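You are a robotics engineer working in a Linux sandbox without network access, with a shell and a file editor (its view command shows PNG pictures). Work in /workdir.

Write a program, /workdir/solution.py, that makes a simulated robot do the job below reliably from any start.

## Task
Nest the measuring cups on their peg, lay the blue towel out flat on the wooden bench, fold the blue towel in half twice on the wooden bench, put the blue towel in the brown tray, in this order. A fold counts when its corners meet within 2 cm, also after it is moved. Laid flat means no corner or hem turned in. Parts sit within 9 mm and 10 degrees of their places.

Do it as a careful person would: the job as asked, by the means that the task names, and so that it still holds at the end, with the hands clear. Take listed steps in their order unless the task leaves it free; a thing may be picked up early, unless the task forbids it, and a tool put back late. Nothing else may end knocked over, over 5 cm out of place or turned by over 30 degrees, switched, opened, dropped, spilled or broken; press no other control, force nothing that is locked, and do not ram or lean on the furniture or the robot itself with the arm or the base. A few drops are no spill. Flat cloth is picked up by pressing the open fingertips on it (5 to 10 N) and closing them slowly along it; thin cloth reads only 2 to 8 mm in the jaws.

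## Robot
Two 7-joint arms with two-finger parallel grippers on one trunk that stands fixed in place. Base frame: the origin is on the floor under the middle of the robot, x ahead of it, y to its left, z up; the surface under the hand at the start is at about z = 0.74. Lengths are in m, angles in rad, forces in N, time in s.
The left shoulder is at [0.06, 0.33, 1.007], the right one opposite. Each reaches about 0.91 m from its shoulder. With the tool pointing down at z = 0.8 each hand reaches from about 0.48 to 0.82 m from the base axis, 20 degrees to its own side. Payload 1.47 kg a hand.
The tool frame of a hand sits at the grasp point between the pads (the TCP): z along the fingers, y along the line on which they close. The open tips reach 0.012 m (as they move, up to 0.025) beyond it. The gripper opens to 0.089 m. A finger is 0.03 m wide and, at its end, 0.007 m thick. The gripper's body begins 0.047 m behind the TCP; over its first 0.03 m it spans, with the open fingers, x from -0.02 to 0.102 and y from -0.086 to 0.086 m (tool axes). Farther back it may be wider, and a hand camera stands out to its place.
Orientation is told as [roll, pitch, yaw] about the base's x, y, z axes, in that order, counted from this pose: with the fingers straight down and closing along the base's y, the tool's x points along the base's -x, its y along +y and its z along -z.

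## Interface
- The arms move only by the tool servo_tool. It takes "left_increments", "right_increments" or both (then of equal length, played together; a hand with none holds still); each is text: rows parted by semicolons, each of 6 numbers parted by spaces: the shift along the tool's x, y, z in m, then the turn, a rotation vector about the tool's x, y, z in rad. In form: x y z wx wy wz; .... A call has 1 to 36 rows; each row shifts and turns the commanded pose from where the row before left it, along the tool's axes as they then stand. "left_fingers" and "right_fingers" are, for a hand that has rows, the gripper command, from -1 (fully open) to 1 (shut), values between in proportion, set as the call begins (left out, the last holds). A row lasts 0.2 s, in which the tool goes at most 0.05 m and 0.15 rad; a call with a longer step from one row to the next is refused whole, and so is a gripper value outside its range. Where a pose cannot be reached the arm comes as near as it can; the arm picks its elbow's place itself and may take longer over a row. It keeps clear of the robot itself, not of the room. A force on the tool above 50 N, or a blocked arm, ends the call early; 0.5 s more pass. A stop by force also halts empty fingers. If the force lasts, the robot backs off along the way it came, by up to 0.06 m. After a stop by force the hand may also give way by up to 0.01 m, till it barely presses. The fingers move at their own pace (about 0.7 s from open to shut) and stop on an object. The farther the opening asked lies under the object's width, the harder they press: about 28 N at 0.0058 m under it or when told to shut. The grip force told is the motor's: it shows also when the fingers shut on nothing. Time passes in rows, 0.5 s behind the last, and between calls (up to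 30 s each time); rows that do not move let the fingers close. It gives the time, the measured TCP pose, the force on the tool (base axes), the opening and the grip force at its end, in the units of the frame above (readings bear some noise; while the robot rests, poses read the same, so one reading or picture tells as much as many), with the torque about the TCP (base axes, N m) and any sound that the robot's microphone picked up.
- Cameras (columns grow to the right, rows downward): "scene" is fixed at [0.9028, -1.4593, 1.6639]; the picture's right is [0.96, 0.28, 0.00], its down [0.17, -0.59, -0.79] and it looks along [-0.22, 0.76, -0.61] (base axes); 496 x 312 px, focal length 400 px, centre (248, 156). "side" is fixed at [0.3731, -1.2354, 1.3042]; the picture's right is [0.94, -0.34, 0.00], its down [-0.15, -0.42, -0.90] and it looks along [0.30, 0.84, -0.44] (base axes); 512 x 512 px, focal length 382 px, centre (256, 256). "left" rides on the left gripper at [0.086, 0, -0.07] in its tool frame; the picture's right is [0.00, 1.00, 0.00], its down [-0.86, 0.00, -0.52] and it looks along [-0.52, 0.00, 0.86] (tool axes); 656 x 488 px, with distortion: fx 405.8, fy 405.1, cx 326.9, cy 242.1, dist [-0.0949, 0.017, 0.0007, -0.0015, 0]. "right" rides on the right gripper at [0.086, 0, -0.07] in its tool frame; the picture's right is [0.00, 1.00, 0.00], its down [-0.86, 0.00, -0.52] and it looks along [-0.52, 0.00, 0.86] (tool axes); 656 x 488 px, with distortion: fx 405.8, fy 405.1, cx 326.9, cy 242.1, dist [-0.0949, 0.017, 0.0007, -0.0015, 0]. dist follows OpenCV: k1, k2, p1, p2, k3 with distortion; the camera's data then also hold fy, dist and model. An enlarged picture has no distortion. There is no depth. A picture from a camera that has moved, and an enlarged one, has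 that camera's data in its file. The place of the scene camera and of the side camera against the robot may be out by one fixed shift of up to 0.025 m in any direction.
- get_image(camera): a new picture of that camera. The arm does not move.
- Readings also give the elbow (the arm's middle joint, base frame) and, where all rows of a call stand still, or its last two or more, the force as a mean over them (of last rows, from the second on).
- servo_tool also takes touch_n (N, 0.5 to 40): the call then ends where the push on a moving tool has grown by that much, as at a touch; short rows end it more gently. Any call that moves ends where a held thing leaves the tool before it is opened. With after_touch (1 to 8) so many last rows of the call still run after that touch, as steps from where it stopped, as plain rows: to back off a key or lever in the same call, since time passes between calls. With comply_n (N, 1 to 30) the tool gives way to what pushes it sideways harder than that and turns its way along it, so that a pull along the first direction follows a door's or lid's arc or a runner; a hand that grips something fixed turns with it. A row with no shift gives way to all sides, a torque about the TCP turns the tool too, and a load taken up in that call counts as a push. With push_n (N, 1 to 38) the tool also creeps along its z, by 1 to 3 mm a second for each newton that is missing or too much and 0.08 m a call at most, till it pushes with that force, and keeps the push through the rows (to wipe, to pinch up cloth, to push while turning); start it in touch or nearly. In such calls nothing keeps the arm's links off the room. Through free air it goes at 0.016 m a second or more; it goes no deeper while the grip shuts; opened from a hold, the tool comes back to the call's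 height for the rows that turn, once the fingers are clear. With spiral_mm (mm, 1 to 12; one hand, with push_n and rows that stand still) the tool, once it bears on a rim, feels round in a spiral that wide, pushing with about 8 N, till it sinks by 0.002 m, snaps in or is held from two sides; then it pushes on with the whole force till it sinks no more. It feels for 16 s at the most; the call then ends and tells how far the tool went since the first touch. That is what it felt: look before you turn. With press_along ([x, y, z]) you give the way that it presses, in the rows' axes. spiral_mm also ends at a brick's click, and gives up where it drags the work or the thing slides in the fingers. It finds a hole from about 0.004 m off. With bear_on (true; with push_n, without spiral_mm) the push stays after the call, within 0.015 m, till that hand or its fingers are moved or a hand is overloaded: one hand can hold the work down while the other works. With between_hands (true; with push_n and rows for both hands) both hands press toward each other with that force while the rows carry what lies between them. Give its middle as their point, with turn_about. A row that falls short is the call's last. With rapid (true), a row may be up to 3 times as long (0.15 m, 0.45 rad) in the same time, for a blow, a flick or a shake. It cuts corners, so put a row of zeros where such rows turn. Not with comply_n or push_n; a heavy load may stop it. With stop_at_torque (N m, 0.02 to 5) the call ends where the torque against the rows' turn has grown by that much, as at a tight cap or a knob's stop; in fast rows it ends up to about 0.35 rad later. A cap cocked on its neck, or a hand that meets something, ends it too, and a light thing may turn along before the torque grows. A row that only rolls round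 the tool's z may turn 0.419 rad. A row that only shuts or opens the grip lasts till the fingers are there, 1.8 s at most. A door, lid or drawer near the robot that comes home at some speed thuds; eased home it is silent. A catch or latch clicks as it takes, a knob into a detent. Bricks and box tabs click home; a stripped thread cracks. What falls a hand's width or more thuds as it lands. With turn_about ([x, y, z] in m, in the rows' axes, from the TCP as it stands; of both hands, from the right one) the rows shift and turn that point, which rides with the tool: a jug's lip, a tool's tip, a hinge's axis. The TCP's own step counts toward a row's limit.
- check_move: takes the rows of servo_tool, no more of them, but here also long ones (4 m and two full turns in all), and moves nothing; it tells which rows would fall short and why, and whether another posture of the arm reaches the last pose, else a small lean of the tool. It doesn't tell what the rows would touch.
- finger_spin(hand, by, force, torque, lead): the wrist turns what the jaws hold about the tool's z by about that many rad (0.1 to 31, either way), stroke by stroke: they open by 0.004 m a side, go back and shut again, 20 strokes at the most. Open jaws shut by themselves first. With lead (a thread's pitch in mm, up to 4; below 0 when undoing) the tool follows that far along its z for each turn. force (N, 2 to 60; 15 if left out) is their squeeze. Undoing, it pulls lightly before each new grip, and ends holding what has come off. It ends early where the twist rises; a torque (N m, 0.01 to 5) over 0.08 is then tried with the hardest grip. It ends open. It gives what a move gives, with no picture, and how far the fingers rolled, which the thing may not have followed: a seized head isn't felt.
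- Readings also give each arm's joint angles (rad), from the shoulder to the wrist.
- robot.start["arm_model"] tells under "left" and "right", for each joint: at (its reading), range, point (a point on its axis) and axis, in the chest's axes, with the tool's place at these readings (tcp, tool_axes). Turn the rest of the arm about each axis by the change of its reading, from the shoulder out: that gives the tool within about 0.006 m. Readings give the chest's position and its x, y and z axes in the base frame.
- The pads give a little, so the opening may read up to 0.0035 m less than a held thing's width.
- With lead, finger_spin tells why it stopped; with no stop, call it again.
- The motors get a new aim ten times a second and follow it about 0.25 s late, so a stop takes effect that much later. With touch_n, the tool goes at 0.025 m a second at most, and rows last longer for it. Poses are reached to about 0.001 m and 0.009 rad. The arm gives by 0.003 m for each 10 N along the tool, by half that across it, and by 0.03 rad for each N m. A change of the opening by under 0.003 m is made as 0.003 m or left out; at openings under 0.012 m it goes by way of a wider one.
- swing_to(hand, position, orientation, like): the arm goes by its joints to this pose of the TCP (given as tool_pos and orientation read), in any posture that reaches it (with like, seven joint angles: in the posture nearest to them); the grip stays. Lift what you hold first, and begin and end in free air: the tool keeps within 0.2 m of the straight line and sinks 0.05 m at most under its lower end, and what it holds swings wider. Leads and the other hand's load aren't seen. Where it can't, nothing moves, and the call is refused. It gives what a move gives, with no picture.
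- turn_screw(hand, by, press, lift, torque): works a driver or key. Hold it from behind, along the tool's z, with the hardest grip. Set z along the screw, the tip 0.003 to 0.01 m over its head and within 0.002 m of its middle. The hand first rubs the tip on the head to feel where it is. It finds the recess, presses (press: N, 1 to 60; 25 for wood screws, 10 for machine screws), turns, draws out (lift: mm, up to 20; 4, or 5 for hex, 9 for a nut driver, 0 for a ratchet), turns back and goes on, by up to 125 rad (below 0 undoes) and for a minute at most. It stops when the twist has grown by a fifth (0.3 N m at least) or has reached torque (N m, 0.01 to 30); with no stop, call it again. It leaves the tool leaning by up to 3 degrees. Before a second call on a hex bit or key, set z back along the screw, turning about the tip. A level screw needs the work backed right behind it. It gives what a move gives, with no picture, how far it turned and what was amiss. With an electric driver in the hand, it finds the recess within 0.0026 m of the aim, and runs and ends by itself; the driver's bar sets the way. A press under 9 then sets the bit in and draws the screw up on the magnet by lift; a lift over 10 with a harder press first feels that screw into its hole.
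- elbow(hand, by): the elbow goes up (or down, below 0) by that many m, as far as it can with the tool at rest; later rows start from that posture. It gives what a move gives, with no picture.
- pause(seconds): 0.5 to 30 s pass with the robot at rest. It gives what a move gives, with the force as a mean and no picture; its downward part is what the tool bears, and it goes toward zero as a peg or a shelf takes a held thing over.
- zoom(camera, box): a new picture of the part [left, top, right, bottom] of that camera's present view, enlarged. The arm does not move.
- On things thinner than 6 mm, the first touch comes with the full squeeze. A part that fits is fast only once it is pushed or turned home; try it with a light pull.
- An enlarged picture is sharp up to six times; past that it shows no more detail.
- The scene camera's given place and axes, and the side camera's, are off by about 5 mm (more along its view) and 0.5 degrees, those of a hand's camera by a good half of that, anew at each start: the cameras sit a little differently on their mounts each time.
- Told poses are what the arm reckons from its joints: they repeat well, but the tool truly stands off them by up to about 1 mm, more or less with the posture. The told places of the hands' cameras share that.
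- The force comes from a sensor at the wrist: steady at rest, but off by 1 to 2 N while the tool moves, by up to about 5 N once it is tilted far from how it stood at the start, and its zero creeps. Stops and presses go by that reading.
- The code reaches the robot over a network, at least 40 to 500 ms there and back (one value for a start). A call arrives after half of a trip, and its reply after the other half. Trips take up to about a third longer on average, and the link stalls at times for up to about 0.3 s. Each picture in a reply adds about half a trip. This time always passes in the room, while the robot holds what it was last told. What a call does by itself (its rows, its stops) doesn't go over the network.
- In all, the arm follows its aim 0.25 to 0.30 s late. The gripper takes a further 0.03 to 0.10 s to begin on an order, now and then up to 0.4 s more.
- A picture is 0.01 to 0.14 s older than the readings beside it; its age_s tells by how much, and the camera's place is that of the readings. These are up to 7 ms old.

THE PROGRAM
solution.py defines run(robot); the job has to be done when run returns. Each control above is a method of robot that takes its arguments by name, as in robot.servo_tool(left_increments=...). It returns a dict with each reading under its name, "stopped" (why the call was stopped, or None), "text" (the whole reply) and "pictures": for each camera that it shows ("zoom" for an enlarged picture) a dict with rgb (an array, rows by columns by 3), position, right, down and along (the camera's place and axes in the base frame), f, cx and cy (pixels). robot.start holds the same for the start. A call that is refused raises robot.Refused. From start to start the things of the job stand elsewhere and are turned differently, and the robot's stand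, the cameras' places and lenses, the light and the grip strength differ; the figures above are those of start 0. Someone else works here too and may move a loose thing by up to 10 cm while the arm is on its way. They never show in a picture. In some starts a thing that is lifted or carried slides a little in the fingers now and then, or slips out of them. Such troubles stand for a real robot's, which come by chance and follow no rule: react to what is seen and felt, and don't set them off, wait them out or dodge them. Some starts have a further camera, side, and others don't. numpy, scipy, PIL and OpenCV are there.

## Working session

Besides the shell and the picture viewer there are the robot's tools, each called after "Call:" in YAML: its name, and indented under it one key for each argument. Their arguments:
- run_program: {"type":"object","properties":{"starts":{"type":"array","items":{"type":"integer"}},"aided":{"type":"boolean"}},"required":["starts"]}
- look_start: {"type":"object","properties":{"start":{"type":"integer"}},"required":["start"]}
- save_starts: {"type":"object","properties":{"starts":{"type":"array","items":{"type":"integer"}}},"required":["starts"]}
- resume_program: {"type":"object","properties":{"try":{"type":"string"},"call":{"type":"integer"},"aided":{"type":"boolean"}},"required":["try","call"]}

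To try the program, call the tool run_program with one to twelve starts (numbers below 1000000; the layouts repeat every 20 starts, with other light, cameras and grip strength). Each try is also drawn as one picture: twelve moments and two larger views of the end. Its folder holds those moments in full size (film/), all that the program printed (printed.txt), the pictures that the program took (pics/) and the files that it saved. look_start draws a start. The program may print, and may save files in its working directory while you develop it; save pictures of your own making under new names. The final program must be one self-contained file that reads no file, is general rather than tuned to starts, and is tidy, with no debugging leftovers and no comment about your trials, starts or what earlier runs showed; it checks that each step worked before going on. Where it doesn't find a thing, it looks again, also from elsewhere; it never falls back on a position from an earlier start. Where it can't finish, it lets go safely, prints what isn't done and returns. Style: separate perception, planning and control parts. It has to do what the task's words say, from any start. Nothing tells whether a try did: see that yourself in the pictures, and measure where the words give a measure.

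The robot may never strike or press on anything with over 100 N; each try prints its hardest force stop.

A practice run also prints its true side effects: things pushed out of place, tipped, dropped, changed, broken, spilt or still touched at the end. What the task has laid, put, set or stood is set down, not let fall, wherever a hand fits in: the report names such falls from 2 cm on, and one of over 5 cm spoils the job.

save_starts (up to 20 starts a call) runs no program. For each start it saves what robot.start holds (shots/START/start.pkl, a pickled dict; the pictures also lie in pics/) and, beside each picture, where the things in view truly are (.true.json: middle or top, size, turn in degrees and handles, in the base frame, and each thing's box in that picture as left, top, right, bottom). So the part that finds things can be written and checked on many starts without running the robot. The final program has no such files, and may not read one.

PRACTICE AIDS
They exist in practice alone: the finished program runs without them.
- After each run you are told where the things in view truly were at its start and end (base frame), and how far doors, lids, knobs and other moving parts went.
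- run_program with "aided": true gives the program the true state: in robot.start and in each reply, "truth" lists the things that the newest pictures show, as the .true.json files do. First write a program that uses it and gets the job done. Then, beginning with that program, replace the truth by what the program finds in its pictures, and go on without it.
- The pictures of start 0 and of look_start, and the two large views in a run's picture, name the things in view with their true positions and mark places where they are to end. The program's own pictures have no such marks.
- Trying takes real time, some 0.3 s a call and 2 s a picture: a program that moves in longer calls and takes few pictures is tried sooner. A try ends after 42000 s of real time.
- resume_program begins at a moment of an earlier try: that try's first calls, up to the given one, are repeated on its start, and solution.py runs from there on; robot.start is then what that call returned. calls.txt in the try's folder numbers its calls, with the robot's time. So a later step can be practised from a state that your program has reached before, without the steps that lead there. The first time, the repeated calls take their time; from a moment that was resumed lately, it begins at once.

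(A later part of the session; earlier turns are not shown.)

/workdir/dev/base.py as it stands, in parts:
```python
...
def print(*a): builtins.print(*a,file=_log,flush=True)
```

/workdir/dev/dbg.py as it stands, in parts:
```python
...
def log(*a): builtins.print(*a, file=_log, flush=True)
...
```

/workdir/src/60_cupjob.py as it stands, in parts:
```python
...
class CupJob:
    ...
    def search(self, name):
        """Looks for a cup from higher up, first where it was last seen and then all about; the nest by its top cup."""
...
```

View /workdir/tmp/a.png

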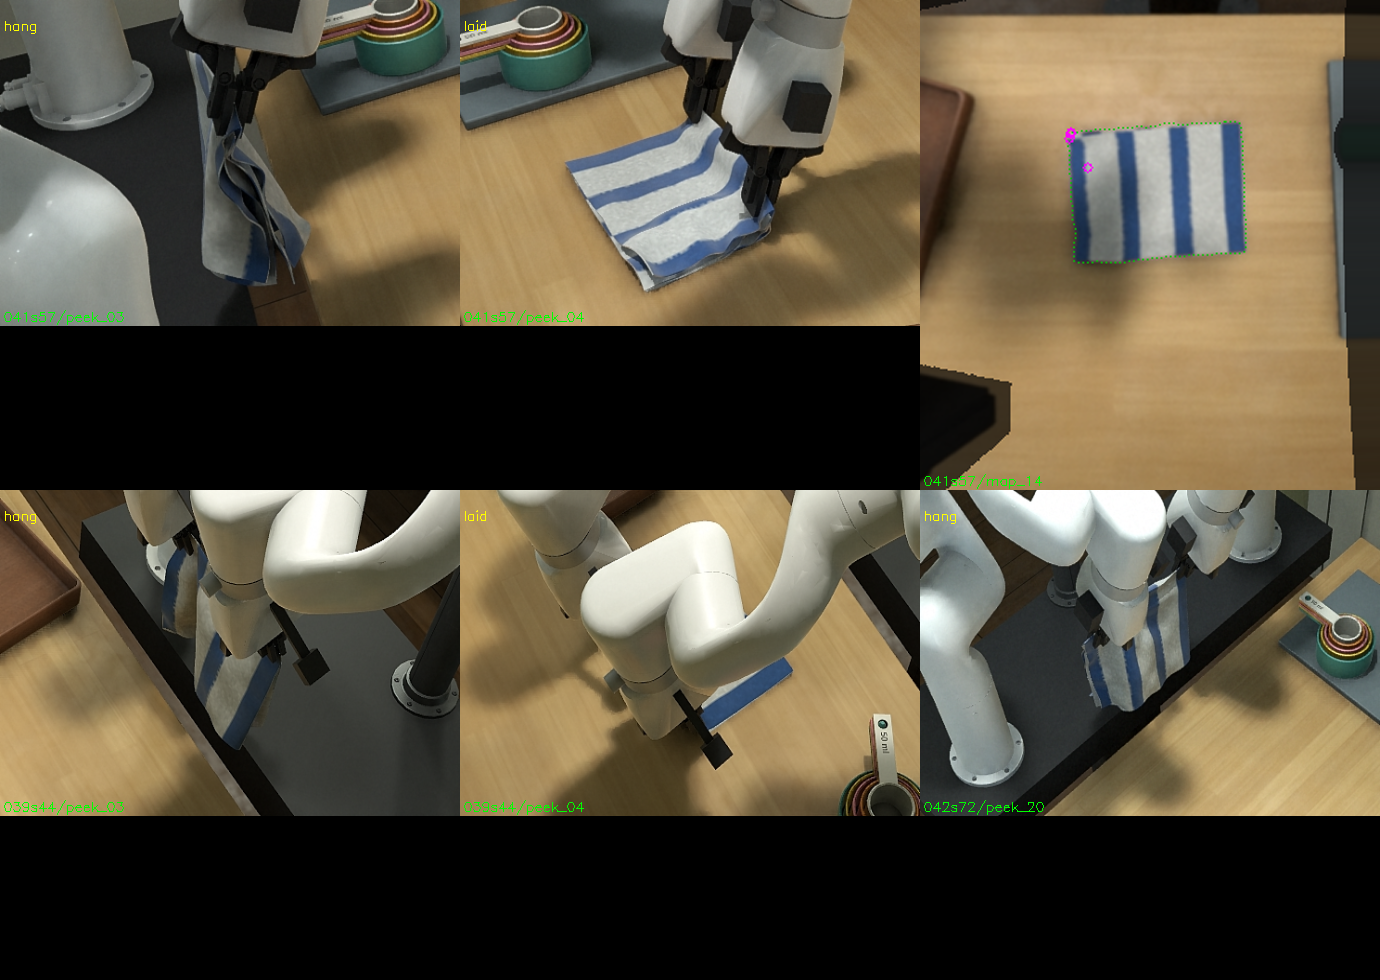

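```bash
cd /workdir; cat > tmp/curl2.py <<'EOF'
import sys,glob,re,numpy as np,ast
for d in sorted(sum((glob.glob(f'runs/{r}_start*') for r in sys.argv[1:]),[])):
    out=[];act='';n=0
    for l in open(d+'/log.txt'):
        if l.startswith('#'): continue
        if l.startswith('LOOK'): n=int(l.split()[1])
        if l.startswith('ACTION'):
            w=l.split(); act=w[1]+(w[2] if w[1]=='smooth' else '')
            if w[1] in('hem','edge','blind'):
                act+=''.join(re.findall(r'#(\d)@',l))+re.search(r'faces (\[.*?\])',l).group(1).replace(', ','').replace('-1','-').replace('1','+')
            if w[1]=='fold1': out.append('FOLD'); break
            out.append(('\n   ' if w[1]!='smooth' else '')+act.replace('smooth','s'))
        if 'CORNERS' in l:
            C=ast.literal_eval(l[l.index('[['):l.index(']]')+2]); near=ast.literal_eval(re.search(r'near (\[.*?\])',l).group(1))
            out.append('L%d '%n+' '.join('%d%s%s'%(k,'n' if k in near else 'f',str(C[k]).replace(', ',',')) for k in (1,3)))
        if 'CURLS' in l: out.append('C'+l[l.index('['):l.index(']')+1].replace(', ',','))
    print('==',d[5:],' '.join(out))
EOF
python3 tmp/curl2.py 041 042 | cut -c1-200
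```

```text
== 041_start52 
   blind10[--] 
   edge13[++] 
   hem03[--] 
   edge12[--] 
   hem03[++] sfar L7 1f[20,15,0] 3n[8,4,1] 
   hem12[--] sfar L9 1n[3,3,7] 3f[8,-3,1] 
   hem12[++] L10 1n[8,10,-14] 3f[6,-1,1] 
   edge32[--] 
   hem03[--] sfar L13 1f[20,19,0] 3n[10,4,4] snear L14 1f[21,19,0] 3n[8,4,2] 
   hem12[--] sfar L16 1n[8,10,10] 3f[23,41,0] 
   hem12[++] sfar L18 1n[12,13,14] 3f[18,31,0] snear L19 1n[4,10,11] 3f[18,32,0] 
   edge32[--] 
   hem12[++] sfar L22 1n[7,7,12] 3f[3,4,0] snear L23 1n[5,8,11] 3f[2,4,0] C[11,5,0,4] FOLD
== 041_start53 
   blind10[--] 
   edge13[++] 
   hem30[++] sfar L5 1f[0,4,10] 3n[4,7,0] snear L6 1f[1,5,10] 3n[1,6,0] C[6,2,4,10] FOLD
== 041_start54 
   blind10[--] 
   edge13[++] 
   hem30[++] sfar L5 1f[8,6,20] 3n[2,4,0] snear L6 1f[7,6,21] 3n[2,4,0] C[3,4,2,16] 
   hem21[--] L7 1f[5,12,21] 3n[2,2,0] 
   hem30[++] sfar L9 1f[4,7,19] 3n[0,3,0] snear L10 1f[5,8,19] 3n[1,2,0] C[1,4,6,16] 
   edge23[++] 
   hem30[++] 
   blind32[--] 
   edge01[++] 
   hem12[++] sfar L16 1n[21,18,21] 3f[15,16,0] snear L17 1n[16,15,21] 3f[17,16,0] 
   hem03[--] sfar L19 1f[18,24,0] 3n[5,6,12] snear L20 1f[18,23,0] 3n[3,2,9] 
   hem03[++] sfar L22 1f[18,22,0] 3n[8,2,11] snear L23 1f[18,21,0] 3n[5,0,8] 
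   edge32[++] 
   hem03[++] sfar L26 1f[19,24,0] 3n[17,4,16] snear L27 1f[17,23,0] 3n[8,5,11] C[7,13,18,0] FOLD
== 041_start55 
   blind20[--] 
   hem30[++] 
   edge32[--] 
   edge32[++] 
   blind02[++] 
   blind32[--] 
   edge32[++] 
   edge32[--] 
   hem12[++] 
   edge10[--] 
   hem03[--] 
   blind01[++] 
   hem12[--] sfar L15 1n[14,12,13] 3f[15,17,0] snear L16 1n[6,8,11] 3f[15,18,0] 
   hem03[--] L17 1n[7,7,11] 3f[16,17,0] 
   hem12[++] sfar L19 1n[10,12,14] 3f[0,5,0] snear L20 1n[6,10,12] 3f[2,6,0] C[13,2,6,6] FOLD
== 041_start56 
   blind13[++] 
   blind12[++] 
   hem03[--] sfar L5 1f[12,21,0] 3n[1,5,0] snear L6 1f[12,22,0] 3n[0,6,0] 
   hem12[--] sfar L8 1n[5,8,12] 3f[3,4,7] snear L9 1n[4,7,10] 3f[4,2,7] C[9,5,4,8] FOLD
== 041_start57 
   blind10[--] 
   edge13[++] 
   hem30[++] sfar 
   hem21[--] sfar 
   hem30[--] sfar 
   hem21[--] sfar L11 1n[4,3,0] 3f[-3,6,9] snear L12 1n[4,2,0] 3f[-1,6,9] C[4,3,8,3] FOLD
== 041_start58 
   blind10[--] 
   edge13[++] 
   edge20[--] 
   edge13[++] 
   hem30[++] sfar L7 1f[3,3,0] 3n[24,-10,0] snear L8 1f[2,3,0] 3n[12,-5,0] 
   hem21[--] L9 1f[6,20,0] 3n[6,0,0] 
   hem30[++] sfar 
   edge20[++] 
   hem21[--] sfar L14 1n[1,6,0] 3f[3,1,10] snear L15 1n[-1,5,0] 3f[3,2,10] C[3,4,8,6] FOLD
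== 041_start59 
   blind10[--] 
   edge13[++] 
   hem30[++] sfar L5 1f[10,12,17] 3n[4,5,0] snear L6 1f[11,12,17] 3n[2,5,0] C[5,4,0,16] 
   hem21[--] sfar L8 1n[5,3,0] 3f[1,5,8] snear L9 1n[4,3,0] 3f[2,5,8] C[6,6,9,3] FOLD
== 041_start60 
   blind23[++] 
   edge10[--] 
   hem21[--] 
   edge23[++] 
   hem21[--] sfar L7 1n[0,5,0] 3f[-1,3,3] snear L8 1n[-1,3,0] 3f[-1,4,4] C[1,2,5,4] FOLD
== 041_start61 
   blind10[--] 
   edge13[++] 
   hem03[--] 
   edge20[--] 
   edge13[++] 
   edge20[--] 
   hem12[--] sfar L9 1n[-1,4,0] 3f[3,0,0] snear L10 1n[0,3,0] 3f[3,-1,0] C[2,0,5,5] FOLD
== 041_start62 
   blind10[--] 
   edge13[++] 
   blind32[++] 
   blind32[--] 
   edge01[++] 
   hem12[++] sfar L8 1n[7,10,2] 3f[1,-2,0] snear L9 1n[5,10,1] 3f[2,-1,0] C[12,4,2,0] FOLD
== 041_start63 
   shove 
   blind30[++] 
   hem21[--] 
   none 
   trail 
   edge12[++] 
   edge01[--] 
   edge32[++] 
   hem21[++] sfar L9 1n[5,5,0] 3f[5,6,18] snear L10 1n[5,4,0] 3f[5,6,18] C[2,8,16,5] 
   hem30[--] sfar L12 1f[2,6,8] 3n[6,1,0] snear L13 1f[2,7,8] 3n[4,1,0] C[4,9,0,10] FOLD
== 042_start64 
   blind13[++] 
   edge10[--] 
   hem10[++] 
   edge10[--] 
   edge10[--] 
   edge10[--] 
   edge10[--] 
   edge10[--] 
   edge10[--] 
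   blind23[++] 
   edge10[--] 
   trail 
   blind31[--] 
   blind31[++] 
   edge01[--] 
   hem03[++] sfar L17 1f[-2,3,0] 3n[15,16,15] snear L18 1f[0,3,0] 3n[7,10,14] C[9,16,2,7] 
   hem12[--] sfar L20 1n[2,5,0] 3f[2,2,0] snear L21 1n[2,4,0] 3f[0,3,0] C[5,10,2,3] FOLD
== 042_start65 
   blind13[++] 
   hem03[--] sfar L4 1f[32,39,0] 3n[3,1,0] 
   hem12[--] sfar L6 1n[12,13,21] 3f[2,1,0] snear L7 1n[9,10,20] 3f[1,0,0] C[21,1,2,3] 
   hem12[++] L8 1n[4,6,17] 3f[2,6,0] 
   hem03[--] sfar L10 1f[19,24,0] 3n[0,3,0] snear L11 1f[18,25,0] 3n[0,3,0] 
   edge01[--] 
   hem30[--] sfar L14 1f[10,10,20] 3n[2,2,0] snear L15 1f[10,10,20] 3n[2,1,0] C[3,1,4,20] 
   hem21[--] sfar L17 1n[55,24,4] 3f[2,3,0] 
   hem21[++] sfar L19 1n[1,3,0] 3f[31,44,0] 
   edge32[++] 
   hem21[++] sfar L22 1n[1,3,0] 3f[40,19,0] 
   hem30[--] sfar L24 1f[2,0,7] 3n[33,27,20] 
   hem30[++] sfar L26 1f[0,4,7] 3n[11,35,2] 
   edge23[++] 
   hem12[++] sfar L29 1n[43,3,5] 3f[8,19,17] 
   hem03[--] sfar L31 1f[2,2,0] 3n[0,1,0] snear L32 1f[3,4,0] 3n[-1,1,0] C[3,2,5,1] FOLD
== 042_start66 
   blind10[--] 
   hem30[++] sfar L4 1f[47,-8,7] 3n[1,6,0] 
   hem21[--] L5 1f[50,-9,3] 3n[-1,10,0] 
   hem30[++] L6 1f[37,-18,11] 3n[-4,21,0] 
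   edge10[--] 
   edge10[--] 
   edge10[--] 
   edge13[++] 
   edge20[--] 
   hem30[++] sfar L13 1f[43,38,14] 3n[0,7,0] 
   hem30[++] sfar L15 1f[46,37,17] 3n[1,7,0] 
   edge10[--] 
   hem30[++] sfar L18 1f[9,7,20] 3n[1,6,0] snear L19 1f[7,8,20] 3n[0,6,0] C[5,1,2,19] 
   hem21[--] sfar L21 1n[2,-2,0] 3f[0,4,6] snear L22 1n[3,-1,0] 3f[2,5,6] C[5,3,8,0] FOLD
== 042_start67 
   blind10[--] 
   edge23[++] 
   hem30[++] 
   hem30[++] sfar L6 1f[3,0,3] 3n[1,4,7] snear L7 1f[2,2,3] 3n[-1,1,6] C[3,4,1,6] FOLD
== 042_start68 
   blind20[--] 
   blind20[--] 
   edge13[++] 
   hem12[--] sfar L6 1n[6,11,-33] 3f[30,9,0] 
   edge32[--] 
   hem12[++] sfar L9 1n[4,7,11] 3f[21,19,0] snear L10 1n[1,5,8] 3f[21,20,0] 
   hem12[++] sfar L12 1n[2,11,8] 3f[22,19,0] snear L13 1n[1,12,8] 3f[21,19,0] 
   edge01[++] 
   hem12[++] sfar L16 1n[6,1,8] 3f[29,38,4] 
   hem03[--] sfar L18 1f[3,1,0] 3n[17,17,18] snear L19 1f[3,2,0] 3n[14,14,20] C[5,20,4,4] 
   hem03[++] L20 1f[4,4,0] 3n[27,22,15] 
   hem03[++] sfar L22 1f[3,1,0] 3n[18,19,18] snear L23 1f[3,1,0] 3n[12,14,21] C[6,19,3,4] 
   edge01[--] 
   hem30[--] sfar L26 1f[5,1,6] 3n[2,0,0] snear L27 1f[3,3,7] 3n[3,-1,0] C[2,3,2,8] FOLD
== 042_start69 
   blind13[++] 
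   hem03[--] sfar L4 1f[-1,-2,0] 3n[2,7,0] snear L5 1f[0,-2,0] 3n[2,8,0] 
   hem12[--] sfar L7 1n[2,0,0] 3f[1,4,0] snear L8 1n[1,0,0] 3f[1,5,0] C[1,8,0,7] FOLD
== 042_start70 
   blind10[--] 
   edge13[++] 
   edge00[--] 
   blind21[--] 
   edge13[++] 
   trail 
   blind13[--] 
   edge20[++] 
   edge13[--] 
   edge10[++] 
   trail 
   blind10[--] 
   hem21[++] sfar L13 1n[-1,1,8] 3f[13,12,18] snear L14 1n[0,0,8] 3f[14,12,18] C[9,1,22,3] 
   hem30[--] sfar L16 1f[5,-1,2] 3n[0,3,0] snear L17 1f[6,-1,2] 3n[1,3,0] 
   hem30[++] sfar L19 1f[5,1,3] 3n[-1,4,0] snear L20 1f[6,1,3] 3n[0,4,0] 
   edge10[--] 
   hem30[++] 
   edge21[--] L23 1f[-8,2,6] 3n[-1,8,0] 
   edge01[++] 
   hem30[++] sfar L26 1f[6,-2,12] 3n[0,5,0] snear L27 1f[6,-3,12] 3n[-2,7,0] C[8,0,13,7] FOLD
== 042_start71 
   shove 
   blind13[++] 
   edge10[--] 
   edge10[--] 
   edge23[++] 
   hem30[++] sfar L7 1f[4,3,9] 3n[1,7,0] snear L8 1f[6,4,9] 3n[0,8,0] C[7,3,6,9] FOLD
== 042_start72 
   blind10[--] 
   edge13[++] 
   edge13[++] 
   hem03[--] 
   edge01[--] 
   hem21[++] sfar L8 1n[5,6,11] 3f[23,20,22] snear L9 1n[4,5,10] 3f[23,20,22] 
   hem30[--] L10 1n[5,6,10] 3f[25,23,12] 
   hem21[++] sfar L12 1n[4,11,11] 3f[18,17,22] snear L13 1n[1,9,9] 3f[19,17,22] 
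   hem21[++] sfar L15 1n[1,7,8] 3f[18,13,21] snear L16 1n[0,6,8] 3f[18,13,21] 
   edge10[++] 
   hem21[++] sfar L19 1n[8,8,12] 3f[17,16,22] snear L20 1n[3,5,10] 3f[17,16,22] 
   hem30[--] sfar L22 1f[3,2,0] 3n[3,3,0] snear L23 1f[3,4,0] 3n[2,3,0] C[3,3,5,6] FOLD
== 042_start73 
   blind10[--] 
   edge13[++] 
   hem30[++] sfar L5 1f[0,2,5] 3n[5,1,0] snear L6 1f[0,2,5] 3n[4,2,0] C[3,6,0,5] FOLD
== 042_start74 
   blind10[--] 
   edge13[++] 
   hem03[--] sfar L5 1f[18,20,0] 3n[10,9,12] snear L6 1f[18,20,0] 3n[4,4,9] 
   hem12[--] sfar L8 1n[12,18,15] 3f[12,19,0] snear L9 1n[8,12,15] 3f[14,20,0] 
   hem12[++] 
   blind01[++] 
   edge02[--] 
   hem12[++] 
   edge32[--] 
   edge32[--] 
   edge32[--] 
   trail 
   blind12[++] 
   edge31[--] 
   hem03[--] sfar L20 1f[25,26,0] 3n[8,4,11] 
   edge01[--] 
   hem30[--] sfar L23 1f[8,7,15] 3n[2,4,0] snear L24 1f[9,8,15] 3n[2,3,0] C[4,5,6,14] FOLD
== 042_start75 
   blind20[--] 
   edge13[++] 
   hem30[++] sfar L5 1f[2,6,9] 3n[6,-2,0] snear L6 1f[1,7,9] 3n[5,-1,0] C[5,9,0,9] FOLD
```

```bash
cd /workdir; cat > tmp/curl3.py <<'EOF'
import sys,glob,re,numpy as np,ast
for d in sorted(sum((glob.glob(f'runs/{r}_start*') for r in sys.argv[1:]),[])):
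    prev=None;act=None
    for l in open(d+'/log.txt'):
        if l.startswith('LOOK') and '[[' in l:
            K=np.array(ast.literal_eval(l[l.rindex('[['):])); n=int(l.split()[1])
            if act and prev is not None:
                f=np.argsort(-K[:,0])[:2]; soft=[k for k in f if k%2]
                if soft:
                    g=lambda K:'%3.0f z%2.0f'%(336-1000*np.linalg.norm((K[f[0]]-K[f[1]])[:2]),1000*(K[soft[0],2]-0.741))
                    print(d[5:],'L',n,'before',g(prev),'after',g(K),act)
            act=None; prev=K
        if l.startswith('ACTION smooth far'): act=l[18:].strip().replace('array','')
EOF
python3 tmp/curl3.py 041 042 | awk '{print}' | sort -k8,8n | cut -c1-110 | awk 'NR%1==0' | tail -120 | paste - - | column -t -s$'\t'
```

```text
bash: column: command not found
```

```bash
cd /workdir; python3 tmp/curl3.py 041 042 | python3 -c "
import sys,re
R=[]
for l in sys.stdin:
    m=re.search(r'before +(-?\d+) z *(-?\d+) after +(-?\d+) z *(-?\d+)',l); R.append(tuple(map(int,m.groups())))
print(len(R)); print(' '.join('%d/%d>%d/%d'%r for r in sorted(R)))"
```

```text
175
-2/0>3/0 -2/0>14/0 -1/0>2/0 -1/0>4/0 0/0>1/0 0/0>2/0 0/0>3/0 0/0>3/0 0/0>5/0 0/0>6/0 0/0>10/0 0/0>11/0 0/0>13/0 1/0>5/0 1/1>6/1 2/0>3/0 2/3>4/3 2/9>3/6 3/0>2/0 3/0>3/0 3/0>4/0 3/2>0/3 3/4>8/3 3/7>6/6 3/7>6/7 3/8>8/8 3/10>14/9 4/0>1/0 4/0>1/0 4/0>3/0 4/0>3/0 4/0>3/0 4/0>4/0 4/0>5/0 4/0>6/0 4/0>6/0 4/0>6/0 4/0>7/0 4/9>4/9 4/9>5/8 5/0>1/0 5/0>4/0 5/0>18/0 5/8>6/8 6/0>5/0 6/0>8/2 6/0>10/0 6/0>13/0 6/3>5/0 6/3>10/1 6/10>5/10 6/10>7/9 6/11>3/10 6/12>10/12 6/17>3/16 7/0>2/0 7/0>4/0 7/3>1/3 7/3>2/3 7/12>8/9 7/13>5/12 8/2>10/2 8/8>6/8 8/10>7/10 8/17>11/17 9/0>10/0 9/0>11/0 9/0>17/0 9/3>5/3 9/10>9/9 9/11>7/9 9/12>9/11 9/22>13/23 10/4>7/5 10/14>12/14 11/0>6/0 11/19>5/11 12/0>7/0 12/0>12/0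 12/11>15/5 12/22>12/21 13/15>11/11 14/13>9/12 14/18>7/10 14/22>13/21 14/22>16/20 14/23>14/24 16/0>4/0 16/10>7/8 16/21>14/19 16/22>17/22 17/24>3/13 18/0>20/0 18/0>21/0 18/0>22/0 18/0>23/0 19/0>21/0 19/0>21/1 19/14>11/13 20/0>10/0 20/0>24/0 20/19>9/11 21/0>20/0 21/0>21/0 21/0>22/0 21/5>10/0 21/17>8/17 21/18>12/19 22/0>19/0 22/0>20/0 22/0>23/0 22/0>25/0 22/2>7/4 23/0>22/0 23/0>22/0 23/0>28/0 23/15>11/18 24/0>19/0 24/0>20/0 24/0>21/0 24/0>21/0 24/0>22/0 24/0>23/0 24/12>16/22 24/24>10/18 25/14>17/20 25/17>12/19 26/15>21/22 26/16>32/9 26/30>8/20 27/0>1/0 27/0>26/0 27/0>29/0 27/15>17/15 28/0>23/0 28/0>24/0 28/17>19/21 28/18>16/21 28/19>14/20 29/0>32/0 29/18>13/20 29/26>11/17 30/0>33/0 31/0>25/0 31/19>18/18 31/24>38/17 32/0>31/0 34/0>26/0 34/0>35/4 34/14>26/17 34/15>18/22 35/26>39/14 37/0>39/0 38/0>18/0 39/0>43/0 39/1>37/0 39/13>14/11 39/14>35/10 41/12>43/7 42/0>24/0 42/0>42/0 47/13>40/12 54/0>55/0 56/24>65/4 59/0>63/0 60/0>51/0 62/29>62/29 64/6>71/7 65/6>62/7 70/4>66/5 72/2>67/0 93/2>93/2 93/19>116/19 94/15>94/15 124/0>118/0
```

```bash
cd /workdir; cat > tmp/seq.py <<'EOF'
import sys,glob,re,numpy as np,ast
for d in sorted(sum((glob.glob(f'runs/{r}_start*') for r in sys.argv[1:]),[])):
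    out=[];on=False
    for l in open(d+'/log.txt'):
        if l.startswith('#'): continue
        if l.startswith('ATTEMPT'): out.append('\n  A'+l.split()[1]); on=True
        if not on: continue
        if l.startswith('LOOK'): out.append('%.0f'%(100*float(re.search(r'area ([\d.]+)',l).group(1))))
        if l.startswith('ACTION'):
            w=l.split()
            if w[1]=='fold1': on=False; out.append('FOLD'); continue
            out.append({'smooth':'s','hem':'H','edge':'E','blind':'B','trail':'TRAIL'}.get(w[1],w[1]))
        if 'PINCH' in l:
            v=[float(x)*1000 for x in re.findall(r"': ([\d.]+)",l)]; out[-1]+='(%s)'%','.join('%.0f'%x if x>0.7 else 'X' for x in v)
    print('==',d[5:],' '.join(out))
EOF
python3 tmp/seq.py 042 | cut -c1-420
```

```text
== 042_start64 
  A0 27 B(3,2) 49 E(4,2) 63 H(X,4) 61 E(11,3) 68 E(2,5) 62 E(3,3) 62 E(2,8) 58 E(9,10) 39 E(6,5) 44 B(4,X) 43 E(11,5) TRAIL 27 B(6,2) 35 B(4,4) 48 E(2,4) 55 H(3,3) 73 s 101 s 101 H(3,2) 71 s 102 s 102 FOLD 
  A1 52 H(5,3) TRAIL 33 B(7,3) 34 B(3,4) 40 E(3,2) 43 B(3,3) 46 E(3,6) TRAIL 35 B(3,2) 62 E(8,3) 76 H(3,3) 76 s 97 H(2,3) 67 s 102 s 102 FOLD 
  A2 28 E(3,6) TRAIL 20 none(6) TRAIL 21 E(2,4) 37 B(3,2) 42 E(3,2) 63 B(X,2) 63 B(3,2) 81 E(2,4) 60 E(3,2) 68 E(5,2) 53 B(8,2) TRAIL 27 B(11,3) 50 H(2,3) 57 E(3,2) 64 E(3,2) 55 H(3,X) 56 E(2,6) TRAIL 31 E(4,10) 48 E(11,2) 46 H(X,3) 45 E(8,5) TRAIL 32 B(X,3) 31 B(2,1) 29 B(4,4) 48 E(3,2) 68 H(2,3) 74 s 100 s 99 H(2,2) 75 s 98 s 99 H(3,3) 77 s 98 s 99 E(2,2) 66 H(2,2) 77 s 99 s 99 H(3,2) 71 s
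== 042_start65 
  A0 29 B(3,3) 61 H(2,3) 70 s 101 H(3,3) 70 s 102 s 103 H(2,X) 98 H(3,3) 74 s 102 s 102 E(3,3) 70 H(3,3) 73 s 102 s 102 H(2,3) 81 s 86 H(2,2) 78 s 102 E(3,3) 64 H(2,3) 70 s 92 H(3,3) 65 s 92 H(4,3) 72 s 92 E(3,3) 61 H(3,3) 69 s 95 H(3,3) 75 s 102 s 102 FOLD 
  A1 26 E(4,7) TRAIL 16 none(1) TRAIL 19 none(5) TRAIL 23 B(3,3) 40 H(3,3) 74 s 102 s 102 H(3,X) 93 H(3,3) 76 s 102 s 101 H(3,X) 97 H(3,3) 75 s 101 s 101 E(3,3) 65 H(3,X) 65 H(3,4) 66 s 86 H(3,2) 60 H(3,3) 60 s 93 H(3,3) 78 s 102 s 102 E(3,3) 67 H(3,3) 74 s 101 H(3,2) 78 s 102 s 102 H(3,X) 99 H(3,3) 75 s 102 s 102 FOLD
== 042_start66 
  A0 26 B(5,11) 46 H(2,4) 63 s 88 H(X,2) 86 H(2,X) 85 E(2,3) 62 E(2,5) 45 E(4,4) 32 E(3,2) 56 E(2,3) 62 H(2,3) 72 s 101 H(2,2) 77 s 101 E(2,3) 68 H(3,4) 76 s 102 s 102 H(2,2) 72 s 102 s 102 FOLD 
  A1 27 E 27 E(3,2) 31 E(4,3) 51 B(4,2) 91 E(2,2) 63 H(10,2) 74 s 101 s 101 H(1,3) 50 E(2,3) TRAIL 34 B(9,3) 47 E(10,2) 80 H(2,3) 78 s 100 s 100 E(3,2) 71 H(2,3) 79 s 102 s 102 FOLD 
  A2 28 none(4) TRAIL 22 B(2,6) 28 B(8,4) 27 E(3,2) 32 E(3,3) 78 E(3,2) 68 H 68 E(4,10) 61 E(3,2) 71 H(X,3) 72 E(4,11) 65 H(2,3) 78 s 102 s 102 H(3,2) 79 s 102 s 102 FOLD 
  A3 26 E(7,3) TRAIL 34 B(2,3) 42 B(2,4) 85 E(2,3) 70 H(2,1) 17 B(4,4) 30 B(2,4) TRAIL 28 E(4,3) 45 E(3,4) 38 E(4,5) 37 B(5,4) 32 B(2,2) 57 H(4,3) 69 s 98 s 99 H(3,2) 74 s 102 s 102 H(2,X) 96 H(2,2) 82 s 101 E(2,3) 65 H(2,2) 77 s 102 s 102 FOLD 
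  A4 26 E(6,5) TRAIL 20 none(5) TRAIL 22 B(4,4) 24 B(3,5) 25 B(3,6) TRAIL 42 E(5,3) 43 E(7,4) 33 E(6,6) 34 E(X,3) 33 E(6,9) TRAIL 30 none(10) TRAIL 30 B(3,2) 48 E(4,6) 60 E(2,2) 67 H(2,3) 75 s 101 s 101 H(3,3) 76 s 102 s 102 FOLD 
  A5 27 E(4,8) TRAIL 23 B(4,2) 22 B(4,2) 72 E(3,2) 67 H(3,3) 77 s 102 s 102 FOLD
== 042_start67 
  A0 25 B(4,11) 42 E(4,3) 52 H(X,3) 50 H(3,3) 75 s 102 s 102 FOLD 
  A1 26 E(5,3) TRAIL 38 B(4,3) 48 B(3,3) 50 H(2,4) 35 B(2,4) TRAIL 29 B(4,4) 39 E(3,9) 50 E(2,3) 78 E(2,3) 63 H(2,3) 75 s 102 s 102 FOLD 
  A2 26 E(4,3) TRAIL 49 B(4,3) 55 E(3,2) 73 E(4,3) 55 E(3,3) 53 E(8,3) TRAIL 26 B(4,6) 38 E(2,4) 49 E(4,3) 35
== 042_start68 
  A0 30 B(2,4) 43 B(10,4) 36 E(3,2) 55 H(3,2) 61 s 98 E(2,3) 64 H(2,2) 74 s 102 s 101 H(2,2) 75 s 100 s 99 E(2,2) 68 H(3,2) 71 s 101 H(3,3) 70 s 102 s 102 H(X,2) 96 H(3,3) 68 s 102 s 102 E(2,2) 69 H(2,3) 72 s 102 s 102 FOLD 
  A1 27 E(4,3) TRAIL 50 E(2,3) 52 H(2,2) 72 s 102 s 102 H(X,2) 95 H(X,3) 97 H(2,2) 72 s 102 s 102 H(2,3) 71 s 102 s 102 E(2,3) 70 H(4,2) 76 s 101 s 101 H(X,3) 99 H(2,2) 73 s 102 s 102 H(2,2) 72 s 102 s 102 E(2,3) 70 H(2,3) 74 s 102 s 101 H(2,2) 80 s 102 s 102 FOLD
== 042_start69 
  A0 30 B(3,4) 60 H(3,2) 75 s 102 s 102 H(2,2) 75 s 103 s 103 FOLD 
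  A1 27 E(6,3) TRAIL 48 E(2,3) 34 E(2,3) 47 B(3,3) 51 E(3,2) 47 H(2,2) 23 B(2,4) TRAIL 30 E(3,4) 50 H(2,2) 68 s 101 s 101 FOLD
== 042_start70 
  A0 27 B(3,5) 46 E(3,3) 46 E(4,3) 35 B(4,4) 33 E(6,3) TRAIL 30 B(3,3) 46 E(X,3) 44 E(2,2) 41 E(3,2) TRAIL 30 B(2,3) 52 H(3,3) 79 s 102 s 102 H(3,3) 77 s 102 s 103 H(2,2) 82 s 102 s 103 E(2,3) 70 H(2,2) 49 E(4,3) 89 E(3,2) 66 H(3,3) 82 s 103 s 102 FOLD 
  A1 26 E(4,8) TRAIL 18 none(5) TRAIL 23 none(2) TRAIL 35 B(2,7) 41 B(3,4) 52 E(3,5) 63 E(4,11) 63 E(2,4) 64 B(2,3) 83 H(3,2) 76 s 102 s 102 FOLD 
  A2 28 E(2,5) TRAIL 26 none(3) TRAIL 19 E(X,2) 24 none(3) TRAIL 24 B(3,2) 40 E(3,3) 47 H(3,3) 47 H(3,2) 76 s 102 s 102 H(3,3) 77 s 102 s 102 FOLD 
  A3 28 E(3,8) TRAIL 26 none(3) TRAIL 22 E(8,3) 30 H(3,4) 37 E(3,3) 52 H(3,2) 76 s 102 s 101 FOLD
== 042_start71 
  A0 27 B(3,4) 50 E(2,3) 82 E(2,3) 67 E(2,3) 70 H(2,2) 74 s 102 s 102 FOLD 
  A1 51 H(2,2) 74 s 102 s 102 FOLD 
  A2 51 H(3,8) TRAIL 32 B(3,3) 39 E(3,4) 63 E(3,3) 71 H(3,4) 62 s 98 H(3,3) 74 s 100 H(2,2) 74 s 102 s 103 FOLD
== 042_start72 
  A0 30 B(4,4) 42 E(3,3) 48 E(3,2) 43 H(3,4) 44 E(2,3) 69 H(3,3) 79 s 102 s 102 H(3,X) 98 H(3,2) 75 s 102 s 102 H(2,2) 78 s 102 s 102 E(3,2) 69 H(2,3) 79 s 102 s 102 H(3,3) 76 s 103 s 102 FOLD 
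  A1 26 E(3,3) 45 H(3,3) 79 s 101 s 102 FOLD 
  A2 26 E(2,8) TRAIL 22 none(4) TRAIL 28 B(3,11) 55 H(3,X) 57 B(3,3) 84 E(4,3) 60 H(3,4) 74 s 101 H(3,3) 72 s 102 s 102 H(2,3) 86 s 101 s 101 E(2,3) 69 H(3,3) 80 s 102 s 102 H(3,3) 74 s 102 s 102 FOLD 
  A3 26 E(4,6) TRAIL 23 B(10,5) 26 E(3,2) 29 B(4,4) 32 B(4,6) 35 E(2,3) 40 E(2,3) 47 E(2,3) 88 H(2,4) 64 s 91 H(2,2) 76 s 102 s 102 E(3,2) 71 H(2,3) 77 s 102 s 102 H(2,3) 76 s 102 s 102 FOLD 
  A4 26 none(2) TRAIL 21 B(4,3) 46 B(2,4) 62 E(2,3) 54 E(4,3) 54 H(X,3) 54 H(3,3) 74 s 102 H(3,3) 72 s 102 s 102 FOLD
== 042_start73 
  A0 26 B(4,4) 46 E(3,3) 46 H(3,3) 79 s 102 s 102 FOLD 
  A1 27 E(2,3) 38 E(3,8) TRAIL 18 B(5,3) 51 B(4,3) 59 E(2,3) 68 H(2,3) 75 s 102 s 102 FOLD
== 042_start74 
  A0 32 B(3,4) 52 E(2,3) 51 H(3,3) 74 s 102 s 102 H(2,3) 78 s 101 s 102 H(2,1) 43 B(2,3) 55 E(2,3) 60 H(2,X) 59 E(3,4) 55 E(4,4) 55 E(4,5) TRAIL 31 B(4,5) 38 E(3,3) 38 H(3,3) 76 s 102 E(3,2) 69 H(3,2) 78 s 102 s 102 FOLD 
  A1 27 E(4,3) TRAIL 39 E(2,8) 44 E(2,2) 67 H(2,3) 73 s 102 s 102 H(3,2) 81 s 102 s 102 FOLD 
  A2 51 H(3,3) 29 E(4,7) TRAIL 27 B(3,5) 32 E(4,3) 57 H(3,2) 78 s 102 s 102 H(2,3) 80 s 101 s 101 H(2,3) 76 s 102 s 102 FOLD 
  A3 26 E(4,3) TRAIL 32 B(4,3) 47 B(3,2) 69 E(4,5) 60 E(2,3) 71 H(3,2) 75 s 102 s 102 H(2,2) 77 s 102 s 102 FOLD
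== 042_start75 
  A0 28 B(4,7) 48 E(3,3) 48 H(2,3) 73 s 100 s 101 FOLD 
  A1 27 E(X,10) 27 E(2,8) TRAIL 21 none(2) TRAIL 35 B(3,2) 56 H(3,3) 78 s 101 s 101 H(2,2) 82 s 102 s 102 FOLD 
  A2 26 E(2,3) 50 E(4,3) 50 H(3,2) 76 s 102 s 102 FOLD 
  A3 26 E(5,3) TRAIL 43 E(2,3) 43 E(2,3) 62 H(4,3) 63 s 91 H(3,2) 59 H(4,2) 65 s 91 H(3,3) 71 s 91 E(2,3) 61 H(3,3) 62 H(3,2) 61 s 89 H(3,2) 76 s 102 s 102 FOLD
```

```bash
cd /workdir; cat > tmp/hl.py <<'EOF'
import sys,glob,re,numpy as np,ast
R=[]
for d in sorted(sum((glob.glob(f'runs/{r}_start*') for r in sys.argv[1:]),[])):
    hem=False;last='';row=None
    for l in open(d+'/log.txt'):
        if l.startswith('ACTION'): hem=l.split()[1]=='hem'
        if l.startswith('#') and 'servo' in l: last=l
        if hem and 'TOWEL open' in l and '[[' in l:
            K=np.array(ast.literal_eval(l[l.index('[['):l.index(']]')+2])); o=np.argsort(K[:,2])
            P=[np.array(x.split(),float) for x in re.findall(r'[lr] \[([^\]]*)\]',last)]; O=[np.array(x.split(),float) for x in re.findall(r'\] \[([^\]]*)\] F',last)]
            if len(P)==2:
                soft=[k for k in o[:2] if k%2]
                row=[d[5:],round((K[o[:2],0].mean()-np.mean(P,0)[0])*1000),round((K[o[0],0]-K[o[1],0])*1000),round((1.26-K[o[0],2])*1000),round((1.26-K[o[1],2])*1000)]; R.append(row)
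A=np.array([r[1:] for r in R]); ok=(A[:,3]>340)
print(len(A),ok.sum()); 
for k,n in enumerate(('dx','twist','long','short')): print(n,np.percentile(A[ok,k],[2,10,25,50,75,90,98]))
EOF
python3 tmp/hl.py 041 042; grep -n "ACTION hem" -A32 runs/042_start73/log.txt | head -36 | cut -c1-210
```

```text
200 190
dx [-21.   -12.    -1.75   7.    16.    25.    40.88]
twist [-57.1  -31.1  -17.     0.    18.    34.2   60.44]
long [376.   380.   387.   394.   399.   410.1  462.64]
short [353.   361.9  372.   382.   390.   394.   398.22]
194:ACTION hem -0.93 best -0.93 ['(0.32 -0.15) #3@42', '(0.54 -0.23) #0@48'] faces [1, 1] lean [np.float64(0.0), np.float64(0.0)] took 0.1
195-#139 t=240.0 w=5 servo[18] right_fi=-0.04 left_fin=-0.04 l [ 0.317 -0.15   0.873] [-0.    0.    2.74] F[-0.3  0.1 -0.2] op0.0457/0 q[ 0.7  0.4  0.4  1.9 -0.2  0.9  0.8] | r [ 0.535 -0.235  0.874] [-0.    0.
196-#140 t=241.2 w=1 servo[3] left_fin=-0.04 right_fi=-0.04 l [ 0.316 -0.15   0.804] [-0.   -0.    2.74] F[-0.2  0.4  0. ] op0.0457/0 q[ 0.7  0.5  0.4  1.9 -0.3  0.8  0.9] | r [ 0.535 -0.234  0.804] [-0.   -0. 
197-#141 t=242.5 w=2 servo[3]  l [ 0.316 -0.15   0.771] [ 0.   -0.01  2.74] F[-0.3  0.4  0.2] op0.0457/0 q[ 0.7  0.6  0.4  1.9 -0.3  0.7  0.9] | r [ 0.535 -0.234  0.772] [-0.   -0.    2.83] F[-0.1  0.  -0.3] op
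198-#142 t=243.9 w=6 servo[4] push_n=8 left_fin=-0.04 right_fi=-0.04 l [ 0.317 -0.152  0.765] [0.   0.   2.74] F[-1.5  1.7  8.3] op0.0464/2 q[ 0.7  0.6  0.4  1.9 -0.3  0.7  0.9] | r [ 0.537 -0.233  0.765] [0.  
199-#143 t=244.9 w=6 servo[1] push_n=8 left_fin=0.17 right_fi=0.17 l [ 0.317 -0.153  0.766] [0.01 0.01 2.74] F[-0.7  1.2  9.3] op0.0385/2 q[ 0.7  0.6  0.4  1.9 -0.3  0.7  0.9] | r [ 0.538 -0.234  0.766] [0.   0
200-#144 t=245.9 w=6 servo[1] push_n=8 left_fin=0.37 right_fi=0.37 l [ 0.318 -0.152  0.767] [0.   0.01 2.74] F[0.1 0.9 8.9] op0.0274/1 q[ 0.7  0.6  0.4  1.9 -0.3  0.7  0.9] | r [ 0.538 -0.234  0.767] [0.   0.01
201-#145 t=247.0 w=6 servo[1] push_n=8 left_fin=0.57 right_fi=0.57 l [ 0.317 -0.153  0.767] [0.01 0.01 2.74] F[-0.7  1.7  9.1] op0.0180/2 q[ 0.7  0.6  0.4  1.9 -0.3  0.7  0.9] | r [ 0.537 -0.234  0.767] [0.   0
202-#146 t=248.2 w=8 servo[1] push_n=8 left_fin=0.73 right_fi=0.73 l [ 0.318 -0.152  0.767] [0.01 0.01 2.74] F[-0.3  1.1  7.3] op0.0108/2 q[ 0.7  0.6  0.4  1.9 -0.3  0.7  0.9] | r [ 0.538 -0.234  0.767] [-0.   
203-#147 t=254.2 w=36 servo[3] push_n=3 left_fin=1.0 right_fi=1.0 l [ 0.317 -0.152  0.767] [0.01 0.   2.74] F[-0.2 -0.2  3. ] op0.0032/4 q[ 0.7  0.6  0.4  1.9 -0.3  0.7  0.9] | r [ 0.536 -0.234  0.766] [-0.    
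204-#148 t=255.0 w=5 servo[1]  l [ 0.316 -0.15   0.775] [0.01 0.   2.74] F[-0.4  0.4 -0.5] op0.0032/4 q[ 0.7  0.5  0.4  1.9 -0.3  0.7  0.9] | r [ 0.534 -0.234  0.776] [-0.    0.    2.83] F[ 0.  -0.1 -0.3] op0.0
205-  PINCH {'left': 0.0032, 'right': 0.0029} [4.2, 7.3]
206-#149 t=259.4 w=23 servo[15]  l [0.542 0.036 1.285] [-0.3   0.17  1.54] F[-0.4  0.3 -0.7] op0.0032/4 q[ 0.3  0.3  0.4  0.8 -0.2  1.7 -1. ] | r [ 0.548 -0.199  1.286] [-0.19 -0.05  1.57] F[ 0.2  0.  -0.4] op0
207-#150 t=262.2 w=12 servo[7] touch_n=3 l [0.541 0.07  1.287] [-0.3   0.17  1.54] F[-0.3  0.  -0.7] op0.0032/4 q[ 0.2  0.2  0.4  1.  -0.1  1.6 -1. ] | r [ 0.548 -0.233  1.286] [-0.19 -0.05  1.57] F[ 0.   0.1 -
208-  SPAN 0.296 of 0.296 [-0.3  0.  -0.7] [ 0.   0.1 -0.2]
209-#151 get_image scene
210-   TOWEL open 0.06 top 1.281 [[0.551, -0.252, 1.241], [0.583, -0.224, 0.869], [0.575, 0.076, 0.867], [0.549, 0.077, 1.242]] {}
211-#152 t=267.9 w=25 servo[23]  l [0.191 0.067 0.794] [0.5  0.   1.56] F[-0.3  0.2  0.1] op0.0032/4 q[ 0.4  0.   0.5  2.6  0.5  0.9 -1.1] | r [ 0.192 -0.23   0.793] [0.5  0.   1.57] F[ 0.  -0.3 -0.2] op0.0029/
212-#153 get_image scene
213-#154 get_image scene
214-  COVER 1.00 False call 154
215-#155 t=269.4 w=4 servo[1] left_fin=0.21 right_fi=0.21 l [0.191 0.067 0.794] [0.5  0.   1.56] F[-0.2  0.2 -0.1] op0.0353/0 q[ 0.4  0.   0.5  2.6  0.5  0.9 -1.1] | r [ 0.192 -0.23   0.794] [0.49 0.   1.57] F[
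216-#156 t=270.6 w=3 servo[3]  l [0.191 0.066 0.9  ] [0.5  0.   1.57] F[-0.6  0.3 -0.2] op0.0353/0 q[ 0.4 -0.3  0.5  2.5  0.5  1.3 -1. ] | r [ 0.192 -0.23   0.899] [0.49 0.   1.57] F[ 0.  -0.4 -0.4] op0.0349/0 
217-#157 t=276.1 w=6 servo[24] right_fi=-1.0 left_fin=-1.0 l [0.361 0.4   1.081] [-0.    0.   -3.14] F[ 0.1  0.4 -0.3] op0.0886/0 q[-0.3 -0.6  0.1  2.2  0.   1.5 -0.3] | r [ 0.483 -0.133  1.221] [-0.01  0.37 -1
218-#158 get_image right
219-LOOK 4 call 158 t=276 held [] area 0.786 open 0.79 [('0.98', 'blue gap3 true#2 err [-3.  7.] z0.755'), ('0.97', 'blue gap3 true#1 err [-1. -4.] z0.745')] [[0.209, -0.25, 0.646], [0.571, -0.242, 0.745], [0.5
220-ACTION smooth far [array([131.,   4.]), array([135.,  -0.])]
221-#159 t=280.6 w=4 servo[12] left_fin=1.0 right_fi=1.0 l [0.528 0.054 0.857] [ 0.   -0.    1.58] F[-0.4  0.1 -0.1] op0.0000/16 q[ 0.1  0.4  0.4  1.9 -0.2  0.9 -0.9] | r [ 0.528 -0.212  0.857] [ 0.   -0.   -1.
222-#160 t=283.6 w=6 servo[8]  l [0.562 0.075 0.774] [ 0.   -0.    1.58] F[-0.2  0.1  0. ] op0.0000/16 q[ 0.1  0.6  0.4  1.8 -0.3  0.8 -0.9] | r [ 0.564 -0.233  0.775] [ 0.   -0.   -1.56] F[ 0.1 -0.1 -0.1] op0.
223-#161 t=285.0 w=4 servo[4] push_n=5 left_fin=1.0 right_fi=1.0 l [0.562 0.074 0.766] [ 0.   -0.    1.58] F[-0.2  0.6  0.9] op0.0000/16 q[ 0.2  0.6  0.4  1.8 -0.3  0.7 -0.9] | r [ 0.564 -0.233  0.766] [ 0.   -
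224-#162 t=286.4 w=6 servo[4] push_n=5 left_fin=1.0 right_fi=1.0 l [0.563 0.074 0.766] [ 0.   -0.    1.58] F[-1.3  1.4  5.3] op0.0000/17 q[ 0.2  0.6  0.4  1.8 -0.3  0.7 -0.9] | r [ 0.564 -0.233  0.766] [ 0.   -
225-#163 t=289.8 w=15 servo[14] push_n=5 l [0.692 0.077 0.766] [0.   0.   1.58] F[-2.1  0.7  5.7] op0.0000/16 q[ 0.2  1.   0.3  1.1 -0.3  1.  -1. ] | r [ 0.7   -0.231  0.766] [ 0.    0.   -1.56] F[-1.6 -0.2  5.
226-#164 t=291.8 w=5 servo[3]  l [0.693 0.079 0.895] [ 0.   -0.    1.58] F[-0.2  0.3 -0.4] op0.0000/17 q[ 0.2  0.9  0.3  1.  -0.3  1.3 -1.1] | r [ 0.7   -0.233  0.895] [ 0.   -0.   -1.56] F[ 0.  -0.1  0. ] op0.
--
684:ACTION hem -0.93 best -0.93 ['(0.32 -0.16) #3@52', '(0.54 -0.25) #0@49'] faces [1, 1] lean [np.float64(0.0), np.float64(0.0)] took 0.2
685-#504 t=1031.5 w=4 servo[18] right_fi=-0.04 left_fin=-0.04 l [ 0.322 -0.155  0.875] [ 0.   -0.    2.72] F[ 0.3  0.2 -0.4] op0.0461/0 q[ 1.6  0.4 -0.6  1.8  0.3  1.   0.4] | r [ 0.543 -0.246  0.874] [ 0.   -0
```

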